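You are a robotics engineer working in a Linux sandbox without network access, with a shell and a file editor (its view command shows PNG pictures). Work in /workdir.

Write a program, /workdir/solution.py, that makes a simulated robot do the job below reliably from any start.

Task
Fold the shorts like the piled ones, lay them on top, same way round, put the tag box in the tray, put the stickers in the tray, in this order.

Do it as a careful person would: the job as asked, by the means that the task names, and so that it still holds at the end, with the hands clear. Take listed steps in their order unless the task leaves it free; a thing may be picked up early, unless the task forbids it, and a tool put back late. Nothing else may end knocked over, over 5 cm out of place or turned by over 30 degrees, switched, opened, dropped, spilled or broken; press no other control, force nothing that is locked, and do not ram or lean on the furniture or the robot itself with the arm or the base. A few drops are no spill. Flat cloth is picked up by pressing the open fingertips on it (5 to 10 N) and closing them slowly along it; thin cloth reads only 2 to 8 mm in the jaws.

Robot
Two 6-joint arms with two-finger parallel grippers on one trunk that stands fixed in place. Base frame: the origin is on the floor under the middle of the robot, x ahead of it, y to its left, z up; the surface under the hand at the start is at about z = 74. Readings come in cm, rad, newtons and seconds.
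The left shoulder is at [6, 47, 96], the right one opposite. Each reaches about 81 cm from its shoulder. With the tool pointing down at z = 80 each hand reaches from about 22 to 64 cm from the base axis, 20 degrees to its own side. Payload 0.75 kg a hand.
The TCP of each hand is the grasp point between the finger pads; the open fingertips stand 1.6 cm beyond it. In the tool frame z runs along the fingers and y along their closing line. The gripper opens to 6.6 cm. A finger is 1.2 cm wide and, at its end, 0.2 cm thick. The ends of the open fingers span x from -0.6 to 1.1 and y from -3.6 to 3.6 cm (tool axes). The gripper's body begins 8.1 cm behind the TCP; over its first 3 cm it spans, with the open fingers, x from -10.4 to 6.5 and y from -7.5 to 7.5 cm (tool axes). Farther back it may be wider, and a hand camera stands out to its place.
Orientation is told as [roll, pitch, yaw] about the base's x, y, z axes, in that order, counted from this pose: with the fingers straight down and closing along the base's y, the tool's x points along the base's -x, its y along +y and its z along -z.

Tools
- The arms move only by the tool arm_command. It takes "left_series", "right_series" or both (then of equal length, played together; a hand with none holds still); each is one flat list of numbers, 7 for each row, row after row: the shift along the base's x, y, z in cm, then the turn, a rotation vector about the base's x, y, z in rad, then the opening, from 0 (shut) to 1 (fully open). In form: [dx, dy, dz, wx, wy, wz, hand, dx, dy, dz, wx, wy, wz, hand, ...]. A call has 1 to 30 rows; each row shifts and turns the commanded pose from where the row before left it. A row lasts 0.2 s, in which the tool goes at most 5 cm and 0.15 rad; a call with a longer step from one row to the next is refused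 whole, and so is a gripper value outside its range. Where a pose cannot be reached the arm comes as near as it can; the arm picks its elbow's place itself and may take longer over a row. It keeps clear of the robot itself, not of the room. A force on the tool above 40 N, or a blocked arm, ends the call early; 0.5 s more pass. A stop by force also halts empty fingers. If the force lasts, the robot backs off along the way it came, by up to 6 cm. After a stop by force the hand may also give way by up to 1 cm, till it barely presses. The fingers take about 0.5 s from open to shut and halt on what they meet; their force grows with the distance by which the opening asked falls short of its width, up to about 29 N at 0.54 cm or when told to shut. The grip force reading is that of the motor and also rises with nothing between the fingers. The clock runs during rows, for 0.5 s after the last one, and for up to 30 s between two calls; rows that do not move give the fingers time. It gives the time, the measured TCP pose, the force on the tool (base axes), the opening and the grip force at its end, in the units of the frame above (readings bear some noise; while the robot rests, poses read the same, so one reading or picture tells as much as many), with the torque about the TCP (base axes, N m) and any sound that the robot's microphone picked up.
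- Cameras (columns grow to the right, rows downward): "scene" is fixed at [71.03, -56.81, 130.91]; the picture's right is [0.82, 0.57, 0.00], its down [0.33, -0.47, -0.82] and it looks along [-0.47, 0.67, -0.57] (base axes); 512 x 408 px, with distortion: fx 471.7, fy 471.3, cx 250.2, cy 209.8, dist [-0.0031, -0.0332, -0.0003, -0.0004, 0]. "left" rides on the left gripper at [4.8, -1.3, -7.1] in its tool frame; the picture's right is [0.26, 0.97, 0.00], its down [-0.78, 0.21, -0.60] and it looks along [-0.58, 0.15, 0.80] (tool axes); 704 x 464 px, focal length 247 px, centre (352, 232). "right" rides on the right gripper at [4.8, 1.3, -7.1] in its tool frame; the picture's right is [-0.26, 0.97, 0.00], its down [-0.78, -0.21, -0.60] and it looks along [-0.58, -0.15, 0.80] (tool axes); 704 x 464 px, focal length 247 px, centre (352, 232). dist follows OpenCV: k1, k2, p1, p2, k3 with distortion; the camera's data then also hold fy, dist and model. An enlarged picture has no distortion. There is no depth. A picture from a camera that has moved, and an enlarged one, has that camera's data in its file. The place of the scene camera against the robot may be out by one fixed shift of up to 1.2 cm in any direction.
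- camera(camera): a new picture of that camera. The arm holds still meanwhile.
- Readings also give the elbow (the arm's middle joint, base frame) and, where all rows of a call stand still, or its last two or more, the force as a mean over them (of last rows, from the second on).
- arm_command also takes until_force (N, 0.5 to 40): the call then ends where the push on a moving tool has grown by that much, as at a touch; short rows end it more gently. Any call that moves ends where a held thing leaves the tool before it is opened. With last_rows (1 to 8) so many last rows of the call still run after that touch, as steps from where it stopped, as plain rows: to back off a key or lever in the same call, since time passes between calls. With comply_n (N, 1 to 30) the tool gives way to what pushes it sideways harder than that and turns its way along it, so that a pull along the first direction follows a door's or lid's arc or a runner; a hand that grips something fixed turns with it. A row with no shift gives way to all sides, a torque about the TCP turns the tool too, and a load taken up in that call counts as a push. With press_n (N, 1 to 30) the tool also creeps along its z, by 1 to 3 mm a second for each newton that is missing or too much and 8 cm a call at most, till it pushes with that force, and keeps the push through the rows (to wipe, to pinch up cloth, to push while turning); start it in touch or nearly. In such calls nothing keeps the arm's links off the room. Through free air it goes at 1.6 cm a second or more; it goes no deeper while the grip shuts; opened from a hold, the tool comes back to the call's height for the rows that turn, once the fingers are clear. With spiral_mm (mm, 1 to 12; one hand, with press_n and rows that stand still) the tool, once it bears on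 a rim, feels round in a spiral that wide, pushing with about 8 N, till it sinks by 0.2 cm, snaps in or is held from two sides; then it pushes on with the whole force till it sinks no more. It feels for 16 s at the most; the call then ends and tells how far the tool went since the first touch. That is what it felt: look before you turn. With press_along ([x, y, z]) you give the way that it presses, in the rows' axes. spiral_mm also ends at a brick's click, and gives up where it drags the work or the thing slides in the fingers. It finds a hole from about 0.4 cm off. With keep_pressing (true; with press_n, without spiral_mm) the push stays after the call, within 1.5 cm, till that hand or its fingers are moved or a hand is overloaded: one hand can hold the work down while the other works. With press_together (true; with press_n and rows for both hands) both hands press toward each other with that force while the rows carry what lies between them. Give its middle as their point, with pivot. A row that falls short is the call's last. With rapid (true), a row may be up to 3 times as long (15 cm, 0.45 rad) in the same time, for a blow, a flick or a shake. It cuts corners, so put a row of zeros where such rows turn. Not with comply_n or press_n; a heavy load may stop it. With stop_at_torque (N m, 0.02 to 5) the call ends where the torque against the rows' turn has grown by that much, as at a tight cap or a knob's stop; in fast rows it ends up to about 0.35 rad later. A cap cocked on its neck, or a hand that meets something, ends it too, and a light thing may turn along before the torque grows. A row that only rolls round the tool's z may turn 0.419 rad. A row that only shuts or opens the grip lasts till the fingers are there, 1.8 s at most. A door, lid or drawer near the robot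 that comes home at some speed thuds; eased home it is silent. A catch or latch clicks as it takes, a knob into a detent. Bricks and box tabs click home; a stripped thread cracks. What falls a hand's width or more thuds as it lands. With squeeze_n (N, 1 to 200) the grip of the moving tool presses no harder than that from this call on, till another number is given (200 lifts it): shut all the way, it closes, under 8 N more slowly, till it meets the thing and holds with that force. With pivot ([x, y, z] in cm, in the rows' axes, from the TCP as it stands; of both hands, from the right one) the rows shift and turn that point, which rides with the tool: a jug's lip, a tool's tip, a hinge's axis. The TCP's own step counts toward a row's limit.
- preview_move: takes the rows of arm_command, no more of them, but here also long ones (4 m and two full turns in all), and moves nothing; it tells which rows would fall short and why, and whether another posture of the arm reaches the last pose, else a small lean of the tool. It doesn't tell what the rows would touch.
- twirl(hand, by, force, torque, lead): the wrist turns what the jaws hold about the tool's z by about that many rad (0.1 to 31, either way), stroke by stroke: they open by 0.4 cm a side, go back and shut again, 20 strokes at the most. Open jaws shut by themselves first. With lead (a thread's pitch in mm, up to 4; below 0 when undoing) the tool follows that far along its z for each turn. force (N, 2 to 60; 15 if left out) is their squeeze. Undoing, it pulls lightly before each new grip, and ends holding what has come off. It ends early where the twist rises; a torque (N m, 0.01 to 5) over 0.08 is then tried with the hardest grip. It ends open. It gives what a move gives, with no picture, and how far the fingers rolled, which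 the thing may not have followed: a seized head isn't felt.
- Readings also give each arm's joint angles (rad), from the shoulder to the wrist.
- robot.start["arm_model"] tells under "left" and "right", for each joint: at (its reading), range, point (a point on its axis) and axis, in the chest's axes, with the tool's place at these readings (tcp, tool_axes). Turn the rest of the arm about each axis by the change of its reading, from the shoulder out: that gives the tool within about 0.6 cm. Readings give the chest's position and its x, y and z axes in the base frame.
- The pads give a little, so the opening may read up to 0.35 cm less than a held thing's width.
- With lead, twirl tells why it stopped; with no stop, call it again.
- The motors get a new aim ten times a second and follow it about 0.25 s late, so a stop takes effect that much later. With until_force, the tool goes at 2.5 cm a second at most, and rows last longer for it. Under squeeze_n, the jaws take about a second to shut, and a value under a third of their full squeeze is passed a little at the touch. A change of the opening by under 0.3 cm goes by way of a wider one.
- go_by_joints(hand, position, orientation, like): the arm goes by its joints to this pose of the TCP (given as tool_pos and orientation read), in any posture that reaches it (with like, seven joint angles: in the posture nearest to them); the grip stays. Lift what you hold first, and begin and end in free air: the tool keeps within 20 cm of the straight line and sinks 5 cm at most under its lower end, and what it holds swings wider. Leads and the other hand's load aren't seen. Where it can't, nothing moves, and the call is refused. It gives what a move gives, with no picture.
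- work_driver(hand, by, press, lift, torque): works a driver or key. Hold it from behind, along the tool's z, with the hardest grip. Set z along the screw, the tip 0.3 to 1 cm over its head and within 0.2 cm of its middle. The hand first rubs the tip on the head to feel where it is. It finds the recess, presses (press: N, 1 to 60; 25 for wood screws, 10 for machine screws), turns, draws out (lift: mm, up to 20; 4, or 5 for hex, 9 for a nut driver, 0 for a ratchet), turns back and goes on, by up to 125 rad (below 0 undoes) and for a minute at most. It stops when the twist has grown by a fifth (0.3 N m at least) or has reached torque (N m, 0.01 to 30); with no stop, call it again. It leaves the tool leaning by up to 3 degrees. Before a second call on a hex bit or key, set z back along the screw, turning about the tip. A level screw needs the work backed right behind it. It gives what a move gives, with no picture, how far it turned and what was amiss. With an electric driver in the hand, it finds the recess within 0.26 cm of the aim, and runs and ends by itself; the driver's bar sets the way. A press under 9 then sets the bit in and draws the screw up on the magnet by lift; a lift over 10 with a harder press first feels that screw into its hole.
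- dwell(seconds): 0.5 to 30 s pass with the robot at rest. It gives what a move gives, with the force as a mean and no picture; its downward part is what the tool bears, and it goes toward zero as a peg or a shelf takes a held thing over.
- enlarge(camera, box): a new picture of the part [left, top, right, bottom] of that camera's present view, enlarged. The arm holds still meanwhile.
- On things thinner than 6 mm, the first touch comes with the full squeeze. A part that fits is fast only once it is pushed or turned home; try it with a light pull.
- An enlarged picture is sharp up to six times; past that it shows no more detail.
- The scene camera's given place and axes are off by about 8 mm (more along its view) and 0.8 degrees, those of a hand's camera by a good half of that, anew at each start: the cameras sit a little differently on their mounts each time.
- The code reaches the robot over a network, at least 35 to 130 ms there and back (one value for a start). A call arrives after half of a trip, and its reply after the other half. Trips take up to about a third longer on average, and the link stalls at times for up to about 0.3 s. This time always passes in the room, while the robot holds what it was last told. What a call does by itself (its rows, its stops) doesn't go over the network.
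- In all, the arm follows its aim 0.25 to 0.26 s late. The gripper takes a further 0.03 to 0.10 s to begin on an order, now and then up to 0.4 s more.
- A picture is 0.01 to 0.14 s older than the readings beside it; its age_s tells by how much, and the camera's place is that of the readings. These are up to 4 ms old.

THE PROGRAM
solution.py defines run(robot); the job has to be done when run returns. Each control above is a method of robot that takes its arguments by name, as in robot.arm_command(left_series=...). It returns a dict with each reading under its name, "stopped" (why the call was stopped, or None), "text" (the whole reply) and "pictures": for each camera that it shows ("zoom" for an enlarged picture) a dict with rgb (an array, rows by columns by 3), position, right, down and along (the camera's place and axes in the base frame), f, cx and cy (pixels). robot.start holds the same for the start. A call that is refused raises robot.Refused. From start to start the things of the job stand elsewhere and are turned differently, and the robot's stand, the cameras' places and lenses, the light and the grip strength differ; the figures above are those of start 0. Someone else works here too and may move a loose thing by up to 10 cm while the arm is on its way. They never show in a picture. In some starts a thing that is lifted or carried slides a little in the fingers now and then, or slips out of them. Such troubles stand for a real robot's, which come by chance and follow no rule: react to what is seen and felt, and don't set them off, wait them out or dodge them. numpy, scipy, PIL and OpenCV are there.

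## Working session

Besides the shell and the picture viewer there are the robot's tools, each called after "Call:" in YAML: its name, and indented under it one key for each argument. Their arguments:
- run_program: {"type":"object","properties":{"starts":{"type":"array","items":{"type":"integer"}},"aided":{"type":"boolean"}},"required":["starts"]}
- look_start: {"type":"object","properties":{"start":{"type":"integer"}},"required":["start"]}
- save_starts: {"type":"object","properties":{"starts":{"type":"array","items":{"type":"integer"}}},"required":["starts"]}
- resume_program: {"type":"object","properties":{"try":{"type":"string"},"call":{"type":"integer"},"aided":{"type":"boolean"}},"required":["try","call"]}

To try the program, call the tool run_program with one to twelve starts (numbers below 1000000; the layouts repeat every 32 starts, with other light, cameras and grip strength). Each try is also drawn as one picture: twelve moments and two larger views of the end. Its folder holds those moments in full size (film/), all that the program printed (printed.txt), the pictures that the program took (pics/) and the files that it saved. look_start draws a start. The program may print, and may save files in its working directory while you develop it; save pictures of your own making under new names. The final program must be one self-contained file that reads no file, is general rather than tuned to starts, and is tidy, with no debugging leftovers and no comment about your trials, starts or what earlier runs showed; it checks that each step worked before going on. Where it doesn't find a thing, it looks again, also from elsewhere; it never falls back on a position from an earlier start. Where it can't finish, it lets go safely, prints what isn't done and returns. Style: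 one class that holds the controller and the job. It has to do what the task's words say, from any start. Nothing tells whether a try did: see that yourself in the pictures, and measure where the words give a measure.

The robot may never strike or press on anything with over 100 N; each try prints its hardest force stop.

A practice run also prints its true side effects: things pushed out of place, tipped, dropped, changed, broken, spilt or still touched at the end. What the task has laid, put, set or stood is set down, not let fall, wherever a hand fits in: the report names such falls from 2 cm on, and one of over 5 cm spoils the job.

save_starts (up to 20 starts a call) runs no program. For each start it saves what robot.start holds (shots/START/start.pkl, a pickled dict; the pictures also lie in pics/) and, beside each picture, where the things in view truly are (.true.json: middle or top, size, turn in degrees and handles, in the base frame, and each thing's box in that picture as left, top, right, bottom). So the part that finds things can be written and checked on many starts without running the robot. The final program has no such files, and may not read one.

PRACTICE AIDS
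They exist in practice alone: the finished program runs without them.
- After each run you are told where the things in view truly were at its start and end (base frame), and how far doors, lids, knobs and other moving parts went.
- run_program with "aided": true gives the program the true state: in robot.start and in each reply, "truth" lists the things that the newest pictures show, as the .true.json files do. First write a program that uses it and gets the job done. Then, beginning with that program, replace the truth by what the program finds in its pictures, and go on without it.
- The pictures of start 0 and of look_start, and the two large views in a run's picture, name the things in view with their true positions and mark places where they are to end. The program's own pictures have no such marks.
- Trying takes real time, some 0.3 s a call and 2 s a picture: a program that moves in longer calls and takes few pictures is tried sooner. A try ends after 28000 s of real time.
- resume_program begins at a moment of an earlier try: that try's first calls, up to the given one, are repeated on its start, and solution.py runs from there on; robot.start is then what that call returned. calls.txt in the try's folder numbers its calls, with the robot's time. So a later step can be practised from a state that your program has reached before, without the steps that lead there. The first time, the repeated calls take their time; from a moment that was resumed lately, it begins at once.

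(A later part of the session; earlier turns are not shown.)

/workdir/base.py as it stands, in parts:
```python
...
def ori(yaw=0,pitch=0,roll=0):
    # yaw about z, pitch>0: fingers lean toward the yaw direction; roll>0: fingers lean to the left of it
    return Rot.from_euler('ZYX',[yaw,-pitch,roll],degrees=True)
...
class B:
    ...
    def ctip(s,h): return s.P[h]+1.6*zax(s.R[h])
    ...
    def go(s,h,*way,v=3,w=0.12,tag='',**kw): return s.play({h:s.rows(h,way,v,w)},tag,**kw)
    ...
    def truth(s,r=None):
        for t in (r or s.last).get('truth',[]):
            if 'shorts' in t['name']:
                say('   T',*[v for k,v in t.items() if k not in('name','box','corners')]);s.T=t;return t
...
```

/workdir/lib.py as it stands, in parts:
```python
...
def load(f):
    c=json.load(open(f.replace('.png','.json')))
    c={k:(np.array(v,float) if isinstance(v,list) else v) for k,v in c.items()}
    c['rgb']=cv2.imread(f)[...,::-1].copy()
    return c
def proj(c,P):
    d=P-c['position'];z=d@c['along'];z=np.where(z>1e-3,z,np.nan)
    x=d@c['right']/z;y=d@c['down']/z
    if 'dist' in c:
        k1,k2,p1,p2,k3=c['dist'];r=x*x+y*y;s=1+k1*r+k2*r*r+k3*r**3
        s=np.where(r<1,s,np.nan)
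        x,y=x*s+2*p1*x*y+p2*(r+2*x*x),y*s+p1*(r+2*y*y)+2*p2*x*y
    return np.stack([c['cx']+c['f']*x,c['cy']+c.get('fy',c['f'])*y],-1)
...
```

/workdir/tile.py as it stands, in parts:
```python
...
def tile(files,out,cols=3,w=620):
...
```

View /workdir/view/t.png

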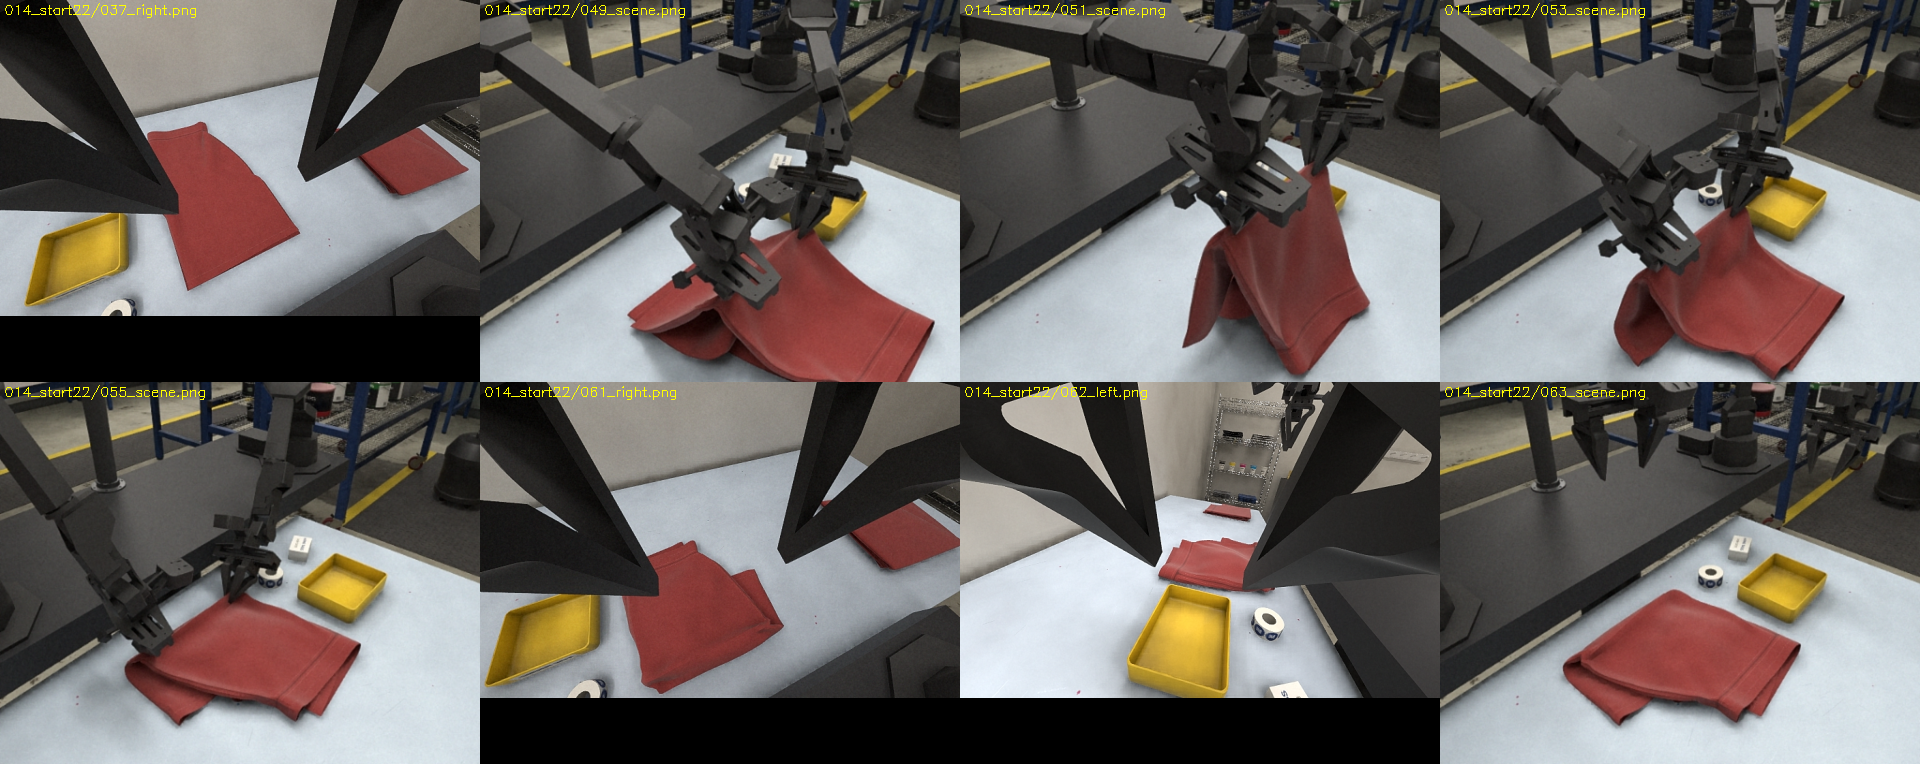

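```bash
cd /workdir && ls && cat base.py && cat mk.py && cat lib.py && cat tile.py
```

```text
base.py
e1.py
e2.py
e3.py
e4.py
e5.py
e6.py
e7.py
e8.py
lib.py
mk.py
mont.py
pics
runs
shots
solution.py
start0
tile.py
view
import numpy as np, time, pickle, cv2
from scipy.spatial.transform import Rotation as Rot, Slerp
LOG=open('log.txt','w')
def say(*a): print(*a,file=LOG,flush=True)
R0=np.diag([-1.,1,-1])
SH={'left':np.array([6,47,96.]),'right':np.array([6,-47,96.])}
def ori(yaw=0,pitch=0,roll=0):
    # yaw about z, pitch>0: fingers lean toward the yaw direction; roll>0: fingers lean to the left of it
    return Rot.from_euler('ZYX',[yaw,-pitch,roll],degrees=True)
def zax(R): return R.apply([0,0,-1.])
class B:
    def __init__(s,robot):
        s.r=robot;s.last=robot.start;s.P={};s.R={};s.G={}
        for h in SH:
            s.sync(h);w=s.last[h+'_gripper_width'];s.G[h]=min(1,w/6.6) if w>1.5 else 0
    def sync(s,h):
        s.P[h]=np.array(s.last[h+'_tool_pos'],float);s.R[h]=Rot.from_euler('xyz',s.last[h+'_orientation'])
    def tip(s,h):
        return np.array(s.last[h+'_tool_pos'])+1.6*zax(Rot.from_euler('xyz',s.last[h+'_orientation']))
    def ctip(s,h): return s.P[h]+1.6*zax(s.R[h])
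    def log(s,h,tag=''):
        r=s.last
        extra=[l for l in r['text'].split('\n') if not l.startswith(('left_','right_','chest','time_s','right joints','left joints'))]
        say(f"{r['time_s']:.1f} {tag} {h[0]} tip",s.tip(h).round(2),'cmd',s.ctip(h).round(2),'F',r[h+'_contact_force'],'w',r[h+'_gripper_width'],'g',r[h+'_grasp_force'],r['stopped'] or '',*extra)
    def rows(s,h,way,v=3,w=0.12):
        P,R,G=s.ctip(h),s.R[h],s.G[h];out=[]
        for wp in way:
            p=np.array(wp[0],float);Rn=wp[1] if len(wp)>1 and wp[1] is not None else R;g=wp[2] if len(wp)>2 and wp[2] is not None else G
            rv=(Rn*R.inv()).as_rotvec()
            n=max(1,int(np.ceil(max(np.linalg.norm(p-P)/v,np.linalg.norm(rv)/w))),wp[3] if len(wp)>3 else 1)
            for i in range(1,n+1): out.append((P+(p-P)*i/n,Rot.from_rotvec(rv*i/n)*R,G+(g-G)*i/n))
            P,R,G=p,Rn,g
        fine=[];P,R,G=s.ctip(h),s.R[h],s.G[h]
        for p,Rn,g in out:
            Rn=fit(h,p,Rn);rv=(Rn*R.inv()).as_rotvec();n=int(np.linalg.norm(rv)/0.145)+1
            fine+=[(P+(p-P)*i/n,Rot.from_rotvec(rv*i/n)*R,G+(g-G)*i/n) for i in range(1,n+1)];P,R,G=p,Rn,g
        return fine
    def play(s,tr,tag='',**kw):
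        n=max(len(t) for t in tr.values())
        for a in range(0,n,30):
            args={}
            for h,t in tr.items():
                ser=[]
                for i in range(a,min(n,a+30)):
                    p,R,g=t[min(i,len(t)-1)];p=p-1.6*zax(R)
                    ser+=list(p-s.P[h])+list((R*s.R[h].inv()).as_rotvec())+[float(np.clip(g,0,1))]
                    s.P[h],s.R[h],s.G[h]=p,R,g
                args[h+'_series']=[float(x) for x in ser]
            s.last=s.r.arm_command(**args,**kw)
            for h in tr: s.log(h,tag)
            if s.last['stopped'] or 'out of reach' in s.last['text']:
                for h in tr: s.sync(h)
                return False
        if 'press_n' in kw:
            for h in tr: s.P[h][2]=s.last[h+'_tool_pos'][2]
        return True
    def go(s,h,*way,v=3,w=0.12,tag='',**kw): return s.play({h:s.rows(h,way,v,w)},tag,**kw)
    def pic(s,*cs):
        for c in cs: r=s.r.camera(camera=c)
        s.truth(r);return r['pictures'][c]
    def truth(s,r=None):
        for t in (r or s.last).get('truth',[]):
            if 'shorts' in t['name']:
                say('   T',*[v for k,v in t.items() if k not in('name','box','corners')]);s.T=t;return t
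    def pinch(s,h,xy,R,g=1,z=74.5,f=6,n=3):
        s.go(h,((*xy,z+6),R,g),((*xy,z+0.3),),tag='over')
        s.press(h,f)
        s.go(h,(s.ctip(h),None,0,n),(s.ctip(h),None,0,1),press_n=f,tag='shut')

    def press(s,h,f):
        for i in range(6):
            z=s.tip(h)[2];s.go(h,(s.ctip(h),None,None,10 if i==0 else 5),press_n=f,tag='press')
            if z-s.tip(h)[2]<0.1: break
    def look(s,x,y,z=116,yaw=0,pitch=0):
        s.go('right',((x,y,z),ori(yaw,pitch),1),v=4,tag='look');s.pic('right')
    def drop(s,h,g=0.6,up=8):
        s.go(h,(s.ctip(h),None,g,2),(s.ctip(h)-zax(s.R[h])*3+[0,0,up-3],),tag='drop')
def radial(h,p):
    d=np.array(p[:2])-SH[h][:2];return np.degrees(np.arctan2(d[1],d[0]))
def ok(h,p,R,m=0.06):
    z=zax(R);w=np.array(p)-21.6*z-SH[h];r=np.hypot(*w[:2]);d=np.linalg.norm(w)
    if d>59.8: return False
    up=np.arctan2(w[2],r)+np.arccos((30.58**2+d*d-900)/(2*30.58*d))
    if np.pi/2-up-0.196>1.2217-m: return False
    e=30.58*np.array([*(w[:2]/r*np.cos(up)),np.sin(up)])
    return np.arccos((w-e)@z/30)<2.199-m
def need(h,p):
    for t in range(0,60):
        if ok(h,p,ori(radial(h,p),t)): return t
    return 50
def lean(h,p,yaw,t=None):
    a=np.radians(radial(h,p));t=need(h,p) if t is None else t
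    return Rot.from_rotvec(np.radians(t)*np.array([np.sin(a),-np.cos(a),0]))*ori(yaw)

def arc(p,q,hgt,n=20,bulge=(0,0,0)):
    return [p+(q-p)*(1-np.cos(a))/2+(np.array([0,0,hgt])+bulge)*np.sin(a) for a in np.linspace(0,np.pi,n+1)[1:]]

def fit(h,p,R):
    a=np.radians(radial(h,p))
    for t in range(0,75):
        Q=Rot.from_rotvec(np.radians(t)*np.array([np.sin(a),-np.cos(a),0]))*R
        if ok(h,p,Q): return Q
    say('NOFIT',p);return R
def unit(v): v=np.array([v[0],v[1],0]);return v/np.linalg.norm(v)
def deg(e): return np.degrees(np.arctan2(e[1],e[0]))
Z=np.array([0,0,1.])
def both(b,l,r,**kw): return b.play({'left':b.rows('left',l,5,.14),'right':b.rows('right',r,5,.14)},**kw)
def slide(b,h,pts,R,g=1,f=4,z=75):
    p=np.array([*pts[0][:2],z]);b.go(h,(p+8*Z,R,g),(p,),v=4);b.press(h,f);z=b.ctip(h)[2]
    b.go(h,*[((*q[:2],z),) for q in pts[1:]],v=1.5,press_n=f,tag='slide');b.drop(h,g)
import sys,pickle,glob
K={tuple(pickle.load(open(f,'rb'))['pictures']['scene']['position'].round(2).tolist()):int(f.split('/')[1]) for f in glob.glob('shots/*/start.pkl')}
s=''.join(open(f).read()+'\n' for f in sys.argv[1:])
s+=f"KEYS={K}\ndef which(robot):\n    p=robot.start['pictures']['scene']['position']\n    return KEYS[min(KEYS,key=lambda k:np.linalg.norm(p-k))]\n"
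open('solution.py','w').write(s)
import json,cv2,numpy as np
def load(f):
    c=json.load(open(f.replace('.png','.json')))
    c={k:(np.array(v,float) if isinstance(v,list) else v) for k,v in c.items()}
    c['rgb']=cv2.imread(f)[...,::-1].copy()
    return c
def proj(c,P):
    d=P-c['position'];z=d@c['along'];z=np.where(z>1e-3,z,np.nan)
    x=d@c['right']/z;y=d@c['down']/z
    if 'dist' in c:
        k1,k2,p1,p2,k3=c['dist'];r=x*x+y*y;s=1+k1*r+k2*r*r+k3*r**3
        s=np.where(r<1,s,np.nan)
        x,y=x*s+2*p1*x*y+p2*(r+2*x*x),y*s+p1*(r+2*y*y)+2*p2*x*y
    return np.stack([c['cx']+c['f']*x,c['cy']+c.get('fy',c['f'])*y],-1)
def top(c,z=74.3,xr=(10,90),yr=(-110,30),s=8,grid=10):
    # up = +x, left = +y
    xs=xr[1]-np.arange(int((xr[1]-xr[0])*s))/s;ys=yr[1]-np.arange(int((yr[1]-yr[0])*s))/s
    X,Y=np.meshgrid(xs,ys,indexing='ij')
    uv=np.nan_to_num(proj(c,np.stack([X,Y,X*0+z],-1)),nan=-10).astype(np.float32)
    im=cv2.remap(c['rgb'],uv[...,0],uv[...,1],cv2.INTER_LINEAR)[...,::-1].copy()
    if grid:
        o=im.copy()
        for x in range(int(np.ceil(xr[0]/grid)*grid),int(xr[1]),grid):
            r=int((xr[1]-x)*s);cv2.line(o,(0,r),(im.shape[1],r),(0,255,0),1);cv2.putText(im,str(x),(2,r-2),0,0.45,(0,200,0),1);cv2.putText(o,str(x),(2,r-2),0,0.45,(0,200,0),1)
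        for y in range(int(np.ceil(yr[0]/grid)*grid),int(yr[1]),grid):
            r=int((yr[1]-y)*s);cv2.line(o,(r,0),(r,im.shape[0]),(0,255,0),1);cv2.putText(im,str(y),(r+2,im.shape[0]-4),0,0.45,(0,200,0),1);cv2.putText(o,str(y),(r+2,im.shape[0]-4),0,0.45,(0,200,0),1)
        im=cv2.addWeighted(im,0.75,o,0.25,0)
    return im
import sys,cv2,numpy as np,os
def tile(files,out,cols=3,w=620):
    ims=[]
    for f in files:
        im=cv2.imread(f) if isinstance(f,str) else f
        if isinstance(f,str) and ("_left" in f or "_right" in f): im=im[::-1,::-1].copy()
        im=cv2.resize(im,(w,int(im.shape[0]*w/im.shape[1])),interpolation=cv2.INTER_AREA)
        if isinstance(f,str): cv2.putText(im,'/'.join(f.split('/')[1:2]+f.split('/')[-1:]),(4,14),0,0.45,(0,255,255),1)
        ims.append(im)
    h=max(i.shape[0] for i in ims)
    ims=[np.pad(i,((0,h-i.shape[0]),(0,0),(0,0))) for i in ims]
    while len(ims)%cols: ims.append(ims[0]*0)
    cv2.imwrite(out,np.vstack([np.hstack(ims[i:i+cols]) for i in range(0,len(ims),cols)]))
if __name__=='__main__':
    tile(sys.argv[3:],'view/t.png',int(sys.argv[1]),int(sys.argv[2]))
```

```bash
cd /workdir && cat e3.py && echo ------- && cat e8.py && ls runs | head -100
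```

```text
def run(robot):
    b=B(robot);T=b.truth();x0=T['own_corners'][0][0];yc=T['neck'][1];k=which(robot);h='right'
    W=lambda u,v,z=0:np.array([x0+u,yc+v,74.5+z])
    C=lambda i:np.array(b.T['own_corners'][i])
    b.go('left',((32,15,102),ori(-75,35)),v=4)
    def look(): b.look(x0+6,yc-3,119)
    def unit(v): v=np.array([v[0],v[1],0]);return v/np.linalg.norm(v)
    if k in(8,22):
        p=W(45.5,18.3);R=ori(15,need(h,p)+3)
        b.go(h,(p+[-5,0,12],R,0.6),v=4)
        b.pinch(h,p[:2],R,g=0.6)
        b.go(h,*[(q,) for q in arc(p,W(46.5,-19,1.5),15,bulge=(-2,0,0))],tag='arc')
        b.drop(h);look()
        e=unit(C(3)-C(0));n=np.array([e[1],-e[0],0]);p=C(0)+2*e+1.3*n;yaw=np.degrees(np.arctan2(e[1],e[0]))
        b.go(h,(p+[0,0,12],ori(yaw),0.6),v=4);b.pinch(h,p[:2],ori(yaw),g=0.6)
        A=arc(p,C(1)+[1.5,0.5,1.5],24 if k==8 else 13)
        way=[(q,ori(yaw+(14-yaw)*(i+1)/20)) for i,q in enumerate(A)]
        b.go(h,*way[:10]);b.pic('left');b.go(h,*way[10:])
        b.drop(h);look();b.pic('left')
    else:
        p=W(2,30);b.go(h,(p+[0,0,12],ori(-14),0.6),v=4);b.pinch(h,p[:2],ori(-14),g=0.6)
        A=arc(p,W(2,-30.5,1.5),{16:26,14:11,26:22}[k],bulge=(16 if k==26 else 0,0,0))
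        way=[(q,ori(-14+28*(i+1)/20)) for i,q in enumerate(A)]
        b.go(h,*way[:10]);b.pic('left');b.go(h,*way[10:])
        b.drop(h);look();b.pic('left')
        e=unit(C(3)-C(0));n=np.array([e[1],-e[0],0]);yaw=np.degrees(np.arctan2(e[1],e[0]));p=C(3)-2*e
        b.go(h,(p+[-3,0,12],ori(yaw,20),0.6),v=4);b.pinch(h,p[:2],ori(yaw,20),g=0.6);b.pic('right')
        A=arc(b.ctip(h),C(2)+[-2,0.5,1.5],14)
        b.go(h,*[(q,ori(yaw-yaw*(i+1)/20,22)) for i,q in enumerate(A)])
        b.drop(h);look();b.pic('left')
-------
def run(robot):
    b=B(robot);h='right'
    C=lambda i:np.array(b.T['own_corners'][i]);N=lambda:np.array(b.T['neck'])
    b.go('left',((42,22,98),ori(-90,30)),v=4)
    slide(b,h,[(46,-39),(52,-9.5)],ori(90))
    b.look(30,-20,112)
    e=unit(C(2)-N());a=np.array([-e[1],e[0],0])
    f=N()-27.5*a;f[2]=75
    pl,pr=f+5*e,f+23.5*e;RL,RR=ori(deg(e),35),ori(deg(-e),15)
    b.go(h,(pr+12*Z,RR,1),v=4);b.go('left',(pl+12*Z,RL,1),v=4)
    both(b,[(pl,)],[(pr,)])
    for i in range(2): both(b,[(b.ctip('left'),None,None,8)],[(b.ctip(h),None,None,8)],press_n=8)
    both(b,[(b.ctip('left'),None,0,3)],[(b.ctip(h),None,0,3)],press_n=8)
    both(b,[(b.ctip('left'),None,0,2)],[(b.ctip(h),None,0,2)])
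    def mv(*L): both(b,[(pl+d*a+z*Z,None,None,n) for d,z,n in L],[(pr+d*a+z*Z,None,None,n) for d,z,n in L]);b.pic('scene')
    mv((1,12,8));mv((4,25,8));mv((2,20,4),(-5,13,6));mv((-13,6,7),(-20,2,6))
    both(b,[(b.ctip('left'),None,.7,3),(b.ctip('left')+[0,3,10],)],[(b.ctip(h),None,.7,3),(b.ctip(h)+10*Z,)])
    b.go('left',((42,22,98),ori(-90,30)),v=4)
    b.look(30,-20,108);b.pic('left','scene')
002_start1
004_start0
005_start26
006_start12
006_start14
006_start16
006_start22
006_start26
006_start8
007_start14
007_start16
007_start22
007_start26
007_start8
008_start22
009_start0
009_start10
009_start11
009_start12
009_start13
009_start3
009_start4
009_start5
009_start6
009_start7
010_start0
010_start10
010_start12
010_start13
010_start3
010_start4
010_start5
010_start6
011_start22
012_start22
013_start22
014_start22
```

View /workdir/start0/pics/000_scene.png

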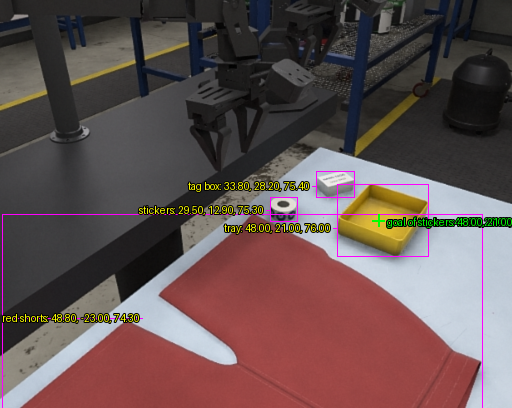

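```bash
cd /workdir && ls runs/002_start1/pics runs/004_start0/pics runs/005_start26/pics runs/014_start22/pics view | head -120; cat start0/pics/000_scene.json; cat shots/0/pics/000_scene.true.json
```

```text
runs/002_start1/pics:
000_left.json
000_left.png
000_right.json
000_right.png
000_scene.json
000_scene.png

runs/004_start0/pics:
000_left.json
000_left.png
000_right.json
000_right.png
000_scene.json
000_scene.png
002_right.json
002_right.png
005_right.json
005_right.png
007_right.json
007_right.png
010_right.json
010_right.png
012_right.json
012_right.png
015_right.json
015_right.png
017_right.json
017_right.png

runs/005_start26/pics:
000_left.json
000_left.png
000_right.json
000_right.png
000_scene.json
000_scene.png
004_right.json
004_right.png
009_right.json
009_right.png
010_left.json
010_left.png
012_left.json
012_left.png
013_scene.json
013_scene.png
015_left.json
015_left.png
016_scene.json
016_scene.png
018_left.json
018_left.png
019_scene.json
019_scene.png
021_left.json
021_left.png
022_scene.json
022_scene.png
024_left.json
024_left.png
025_scene.json
025_scene.png
026_right.json
026_right.png
030_right.json
030_right.png
031_left.json
031_left.png
032_scene.json
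032_scene.png

runs/014_start22/pics:
027_right.json
027_right.png
037_right.json
037_right.png
049_scene.json
049_scene.png
051_scene.json
051_scene.png
053_scene.json
053_scene.png
055_scene.json
055_scene.png
061_right.json
061_right.png
062_left.json
062_left.png
063_scene.json
063_scene.png

view:
m0.png
m1.png
m2.png
m3.png
t.png
{"position": [71.03, -56.81, 130.91], "right": [0.819, 0.5738, 0.0], "down": [0.3268, -0.4664, -0.822], "along": [-0.4716, 0.6732, -0.5695], "f": 471.7, "cx": 250.2, "cy": 209.8, "fy": 471.3, "dist": [-0.0031, -0.0332, -0.0003, -0.0004, 0], "model": "radial", "age_s": 0.044}{"time_s": 0.0, "things": [{"name": "red shorts", "centre": [48.8, -23.0, 74.3], "corners": [[72.9, -3.5, 75.1], [25.0, 8.7, 74.6], [25.0, -54.7, 74.6], [73.0, -42.8, 74.7]], "top_z": 75.8, "own_corners": [[25.0, 8.7, 74.6], [25.0, -54.7, 74.6], [73.0, -42.8, 74.7], [72.9, -3.5, 75.1]], "lies_open": 1.0, "neck": [73.0, -23.0, 74.2], "box": [2, 214, 482, 421]}, {"name": "tag box", "centre": [33.8, 28.2, 75.4], "size": [7.0, 4.5, 2.8], "yaw": 61.0, "tilt": 0, "foot_top_z": [74.0, 76.8], "box": [316, 171, 354, 197]}, {"name": "order tray", "top": [48.0, 21.0, 74.4], "size": [15.4, 12.4], "yaw": -90.0}, {"name": "stickers", "centre": [29.5, 12.9, 75.3], "size": [5.4, 5.4, 2.6], "yaw": 176.0, "tilt": 0, "foot_top_z": [74.0, 76.6], "box": [270, 197, 297, 221]}, {"name": "tray", "centre": [48.0, 21.0, 76.0], "size": [16.0, 13.0, 4.0], "yaw": -90.0, "tilt": 0, "foot_top_z": [74.0, 78.0], "box": [337, 184, 428, 256]}]}
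```

```bash
cd /workdir && python3 tile.py 2 700 runs/004_start0/pics/005_right.png runs/004_start0/pics/007_right.png runs/004_start0/pics/010_right.png runs/004_start0/pics/012_right.png runs/014_start22/pics/037_right.png runs/014_start22/pics/061_right.png
```

```text
(no output)
```

View /workdir/view/t.png

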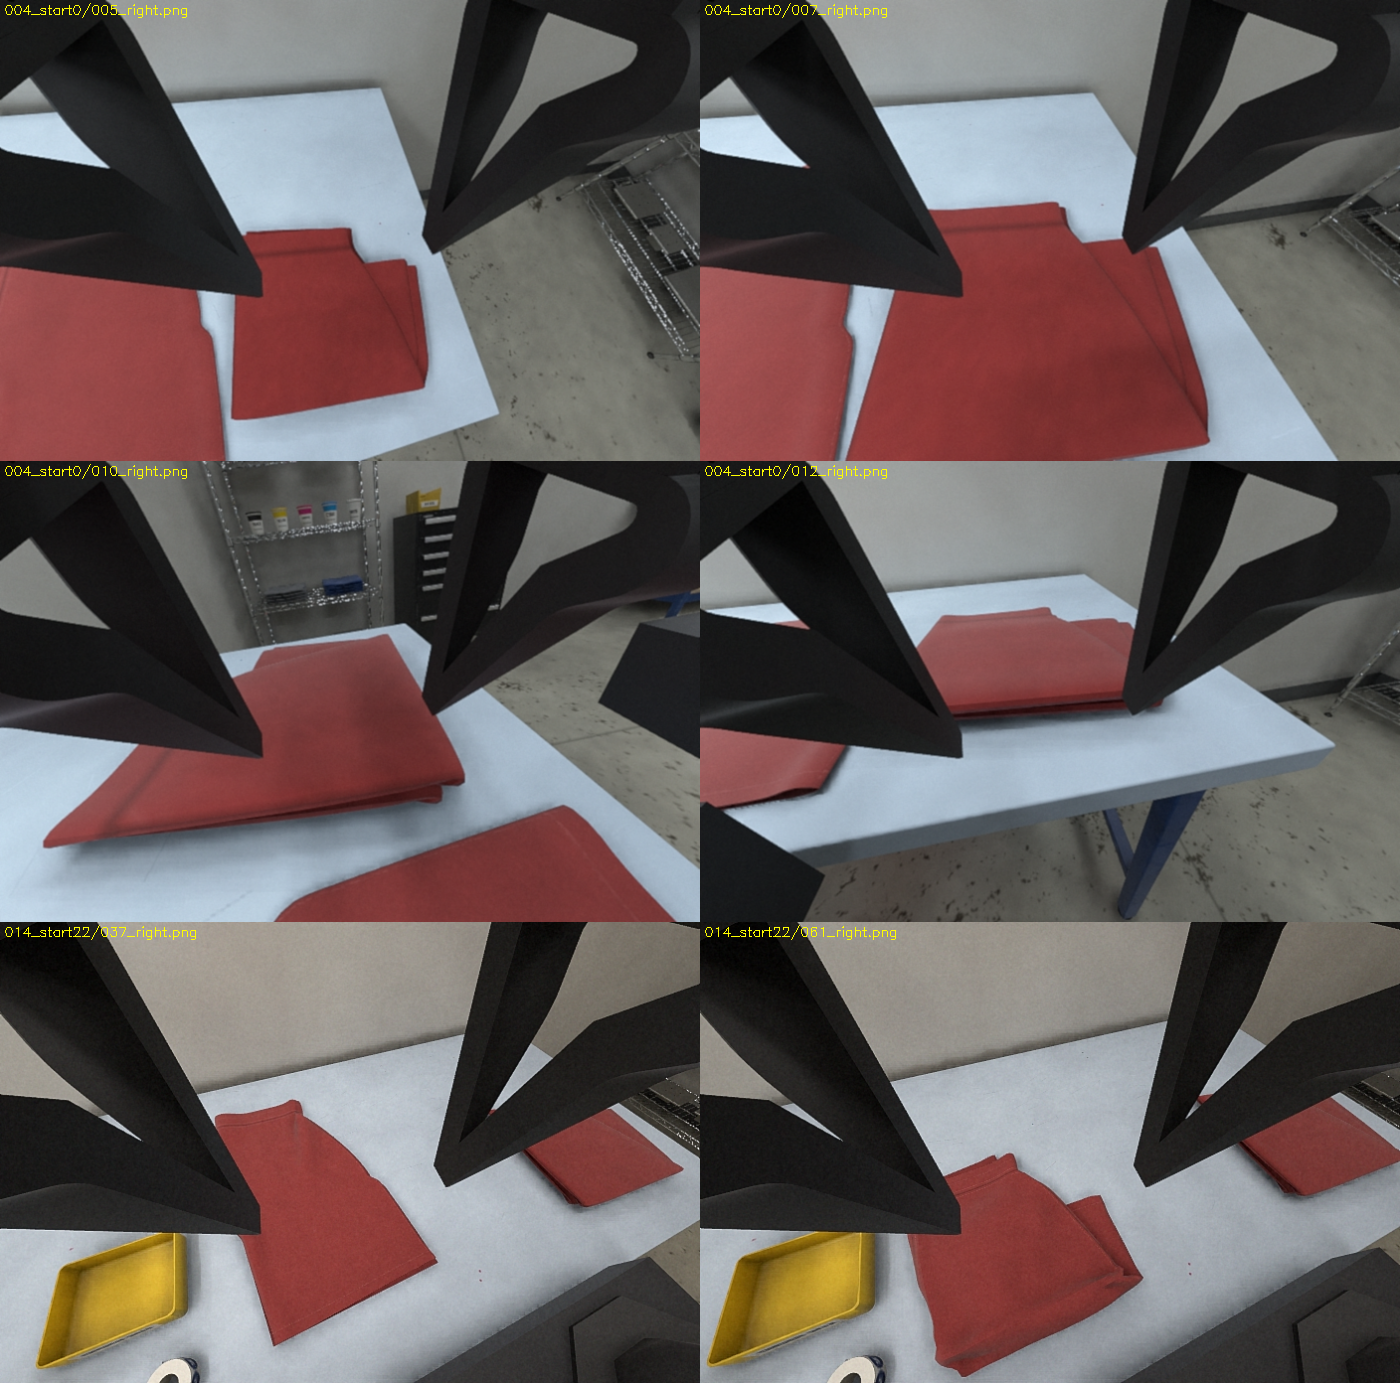

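```bash
cd /workdir && cat > chk.py <<'E'
import json,cv2,numpy as np
from lib import *
from tile import tile
ims=[]
for k,cam in((0,'left'),(0,'right'),(2,'left'),(14,'right')):
    f=f'shots/{k}/pics/000_{cam}.png';c=load(f);im=cv2.imread(f)
    for t in json.load(open(f.replace('.png','.true.json')))['things']:
        if 'box' in t:
            b=t['box'];cv2.rectangle(im,tuple(b[:2]),tuple(b[2:]),(255,0,255),1);print(k,cam,t['name'],b)
            u=proj(c,np.array(t['centre']));cv2.circle(im,tuple(u.astype(int)),3,(0,255,0),-1)
    ims.append(im[::-1,::-1].copy())
tile(ims,'view/t.png',2,700)
E
python3 chk.py; cat runs/014_start22/pics/061_right.json; echo; sed -n 1,12p runs/014_start22/calls.txt | cut -c1-300
```

```text
0 left red shorts [0, 0, 294, 284]
0 left tag box [390, 108, 448, 170]
0 left stickers [298, 44, 343, 97]
0 left tray [292, 162, 404, 256]
0 right red shorts [0, 0, 535, 312]
0 right stickers [554, 0, 624, 20]
0 right tray [536, 90, 704, 193]
2 left red shorts [0, 0, 260, 277]
2 left tag box [420, 98, 484, 163]
2 left stickers [323, 61, 367, 114]
2 left tray [287, 164, 393, 248]
14 right red shorts [0, 0, 504, 298]
14 right tray [533, 0, 704, 149]
{"position": [25.07, -18.79, 115.91], "right": [0.2486, 0.9685, -0.0116], "down": [0.7834, -0.194, 0.5904], "along": [0.5696, -0.1559, -0.807], "f": 247.2, "cx": 352.0, "cy": 232.0, "age_s": 0.037}
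1 3.0 s arm_command
2 5.0 s arm_command
3 6.5 s arm_command
4 8.3 s arm_command
5 10.7 s arm_command
6 15.2 s arm_command
7 17.2 s arm_command
8 20.7 s arm_command
9 20.8 s camera
10 24.3 s arm_command
11 25.9 s arm_command
12 27.6 s arm_command
```

View /workdir/view/t.png

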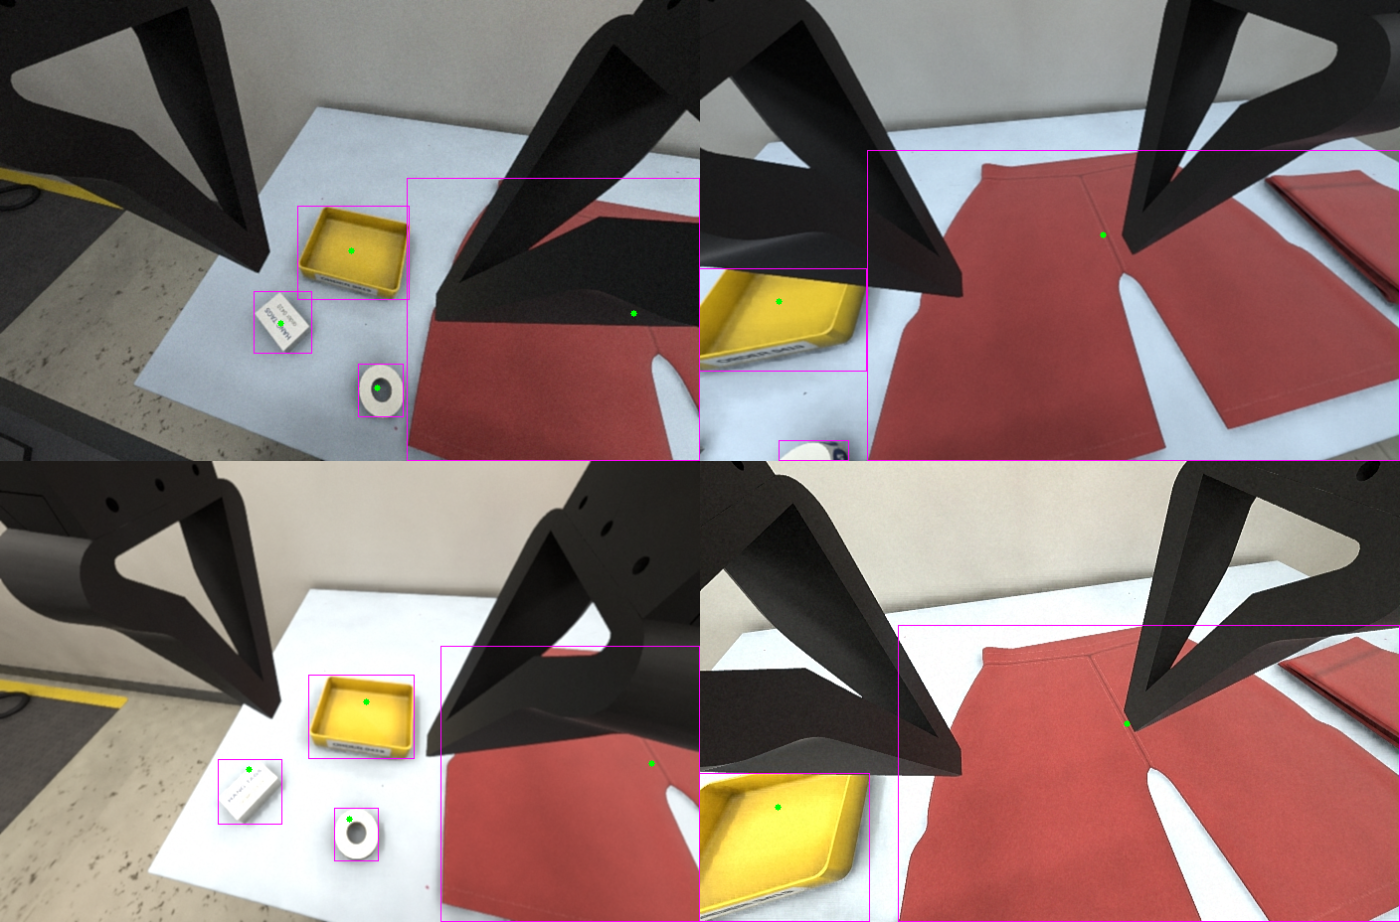

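```bash
cd /workdir && cat > e9.py <<'E'
def run(robot):
    b=B(robot);T=b.truth();x0=T['own_corners'][0][0];yc=T['neck'][1];D=[]
    def shot(h,u,v,z,yaw=0,pitch=0,g=1):
        b.go(h,((x0+u,yc+v,z),ori(yaw,pitch),g),v=4);b.go(h,(b.ctip(h),))
        r=robot.camera(camera=h);c=dict(r['pictures'][h]);c.pop('rgb')
        D.append(dict(h=h,cam=c,pos=b.last[h+'_tool_pos'],ori=b.last[h+'_orientation'],q=b.last[h+'_joint angles'],truth=r['truth']))
    for a in((4,30,115),(20,38,105,-60),(25,38,100,-90,20),(10,50,92),(8,45,92,45),(4,50,110)): shot('left',*a)
    b.go('left',((35,35,110),),v=4)
    for a in((4,0,119),(4,-25,119),(4,-49,119),(12,-49,100),(15,-15,100),(15,10,100),(4,20,116),(30,5,92),(30,-20,95),(20,-20,110,45),(25,-30,110,90),(20,0,110,-45),(25,0,110,-90),(4,0,119),(20,0,112,0,-20),(4,0,119,0,0,0)): shot('right',*a)
    pickle.dump(D,open('cal.pkl','wb'))
E
python3 mk.py base.py e9.py
```

```text
(no output)
```

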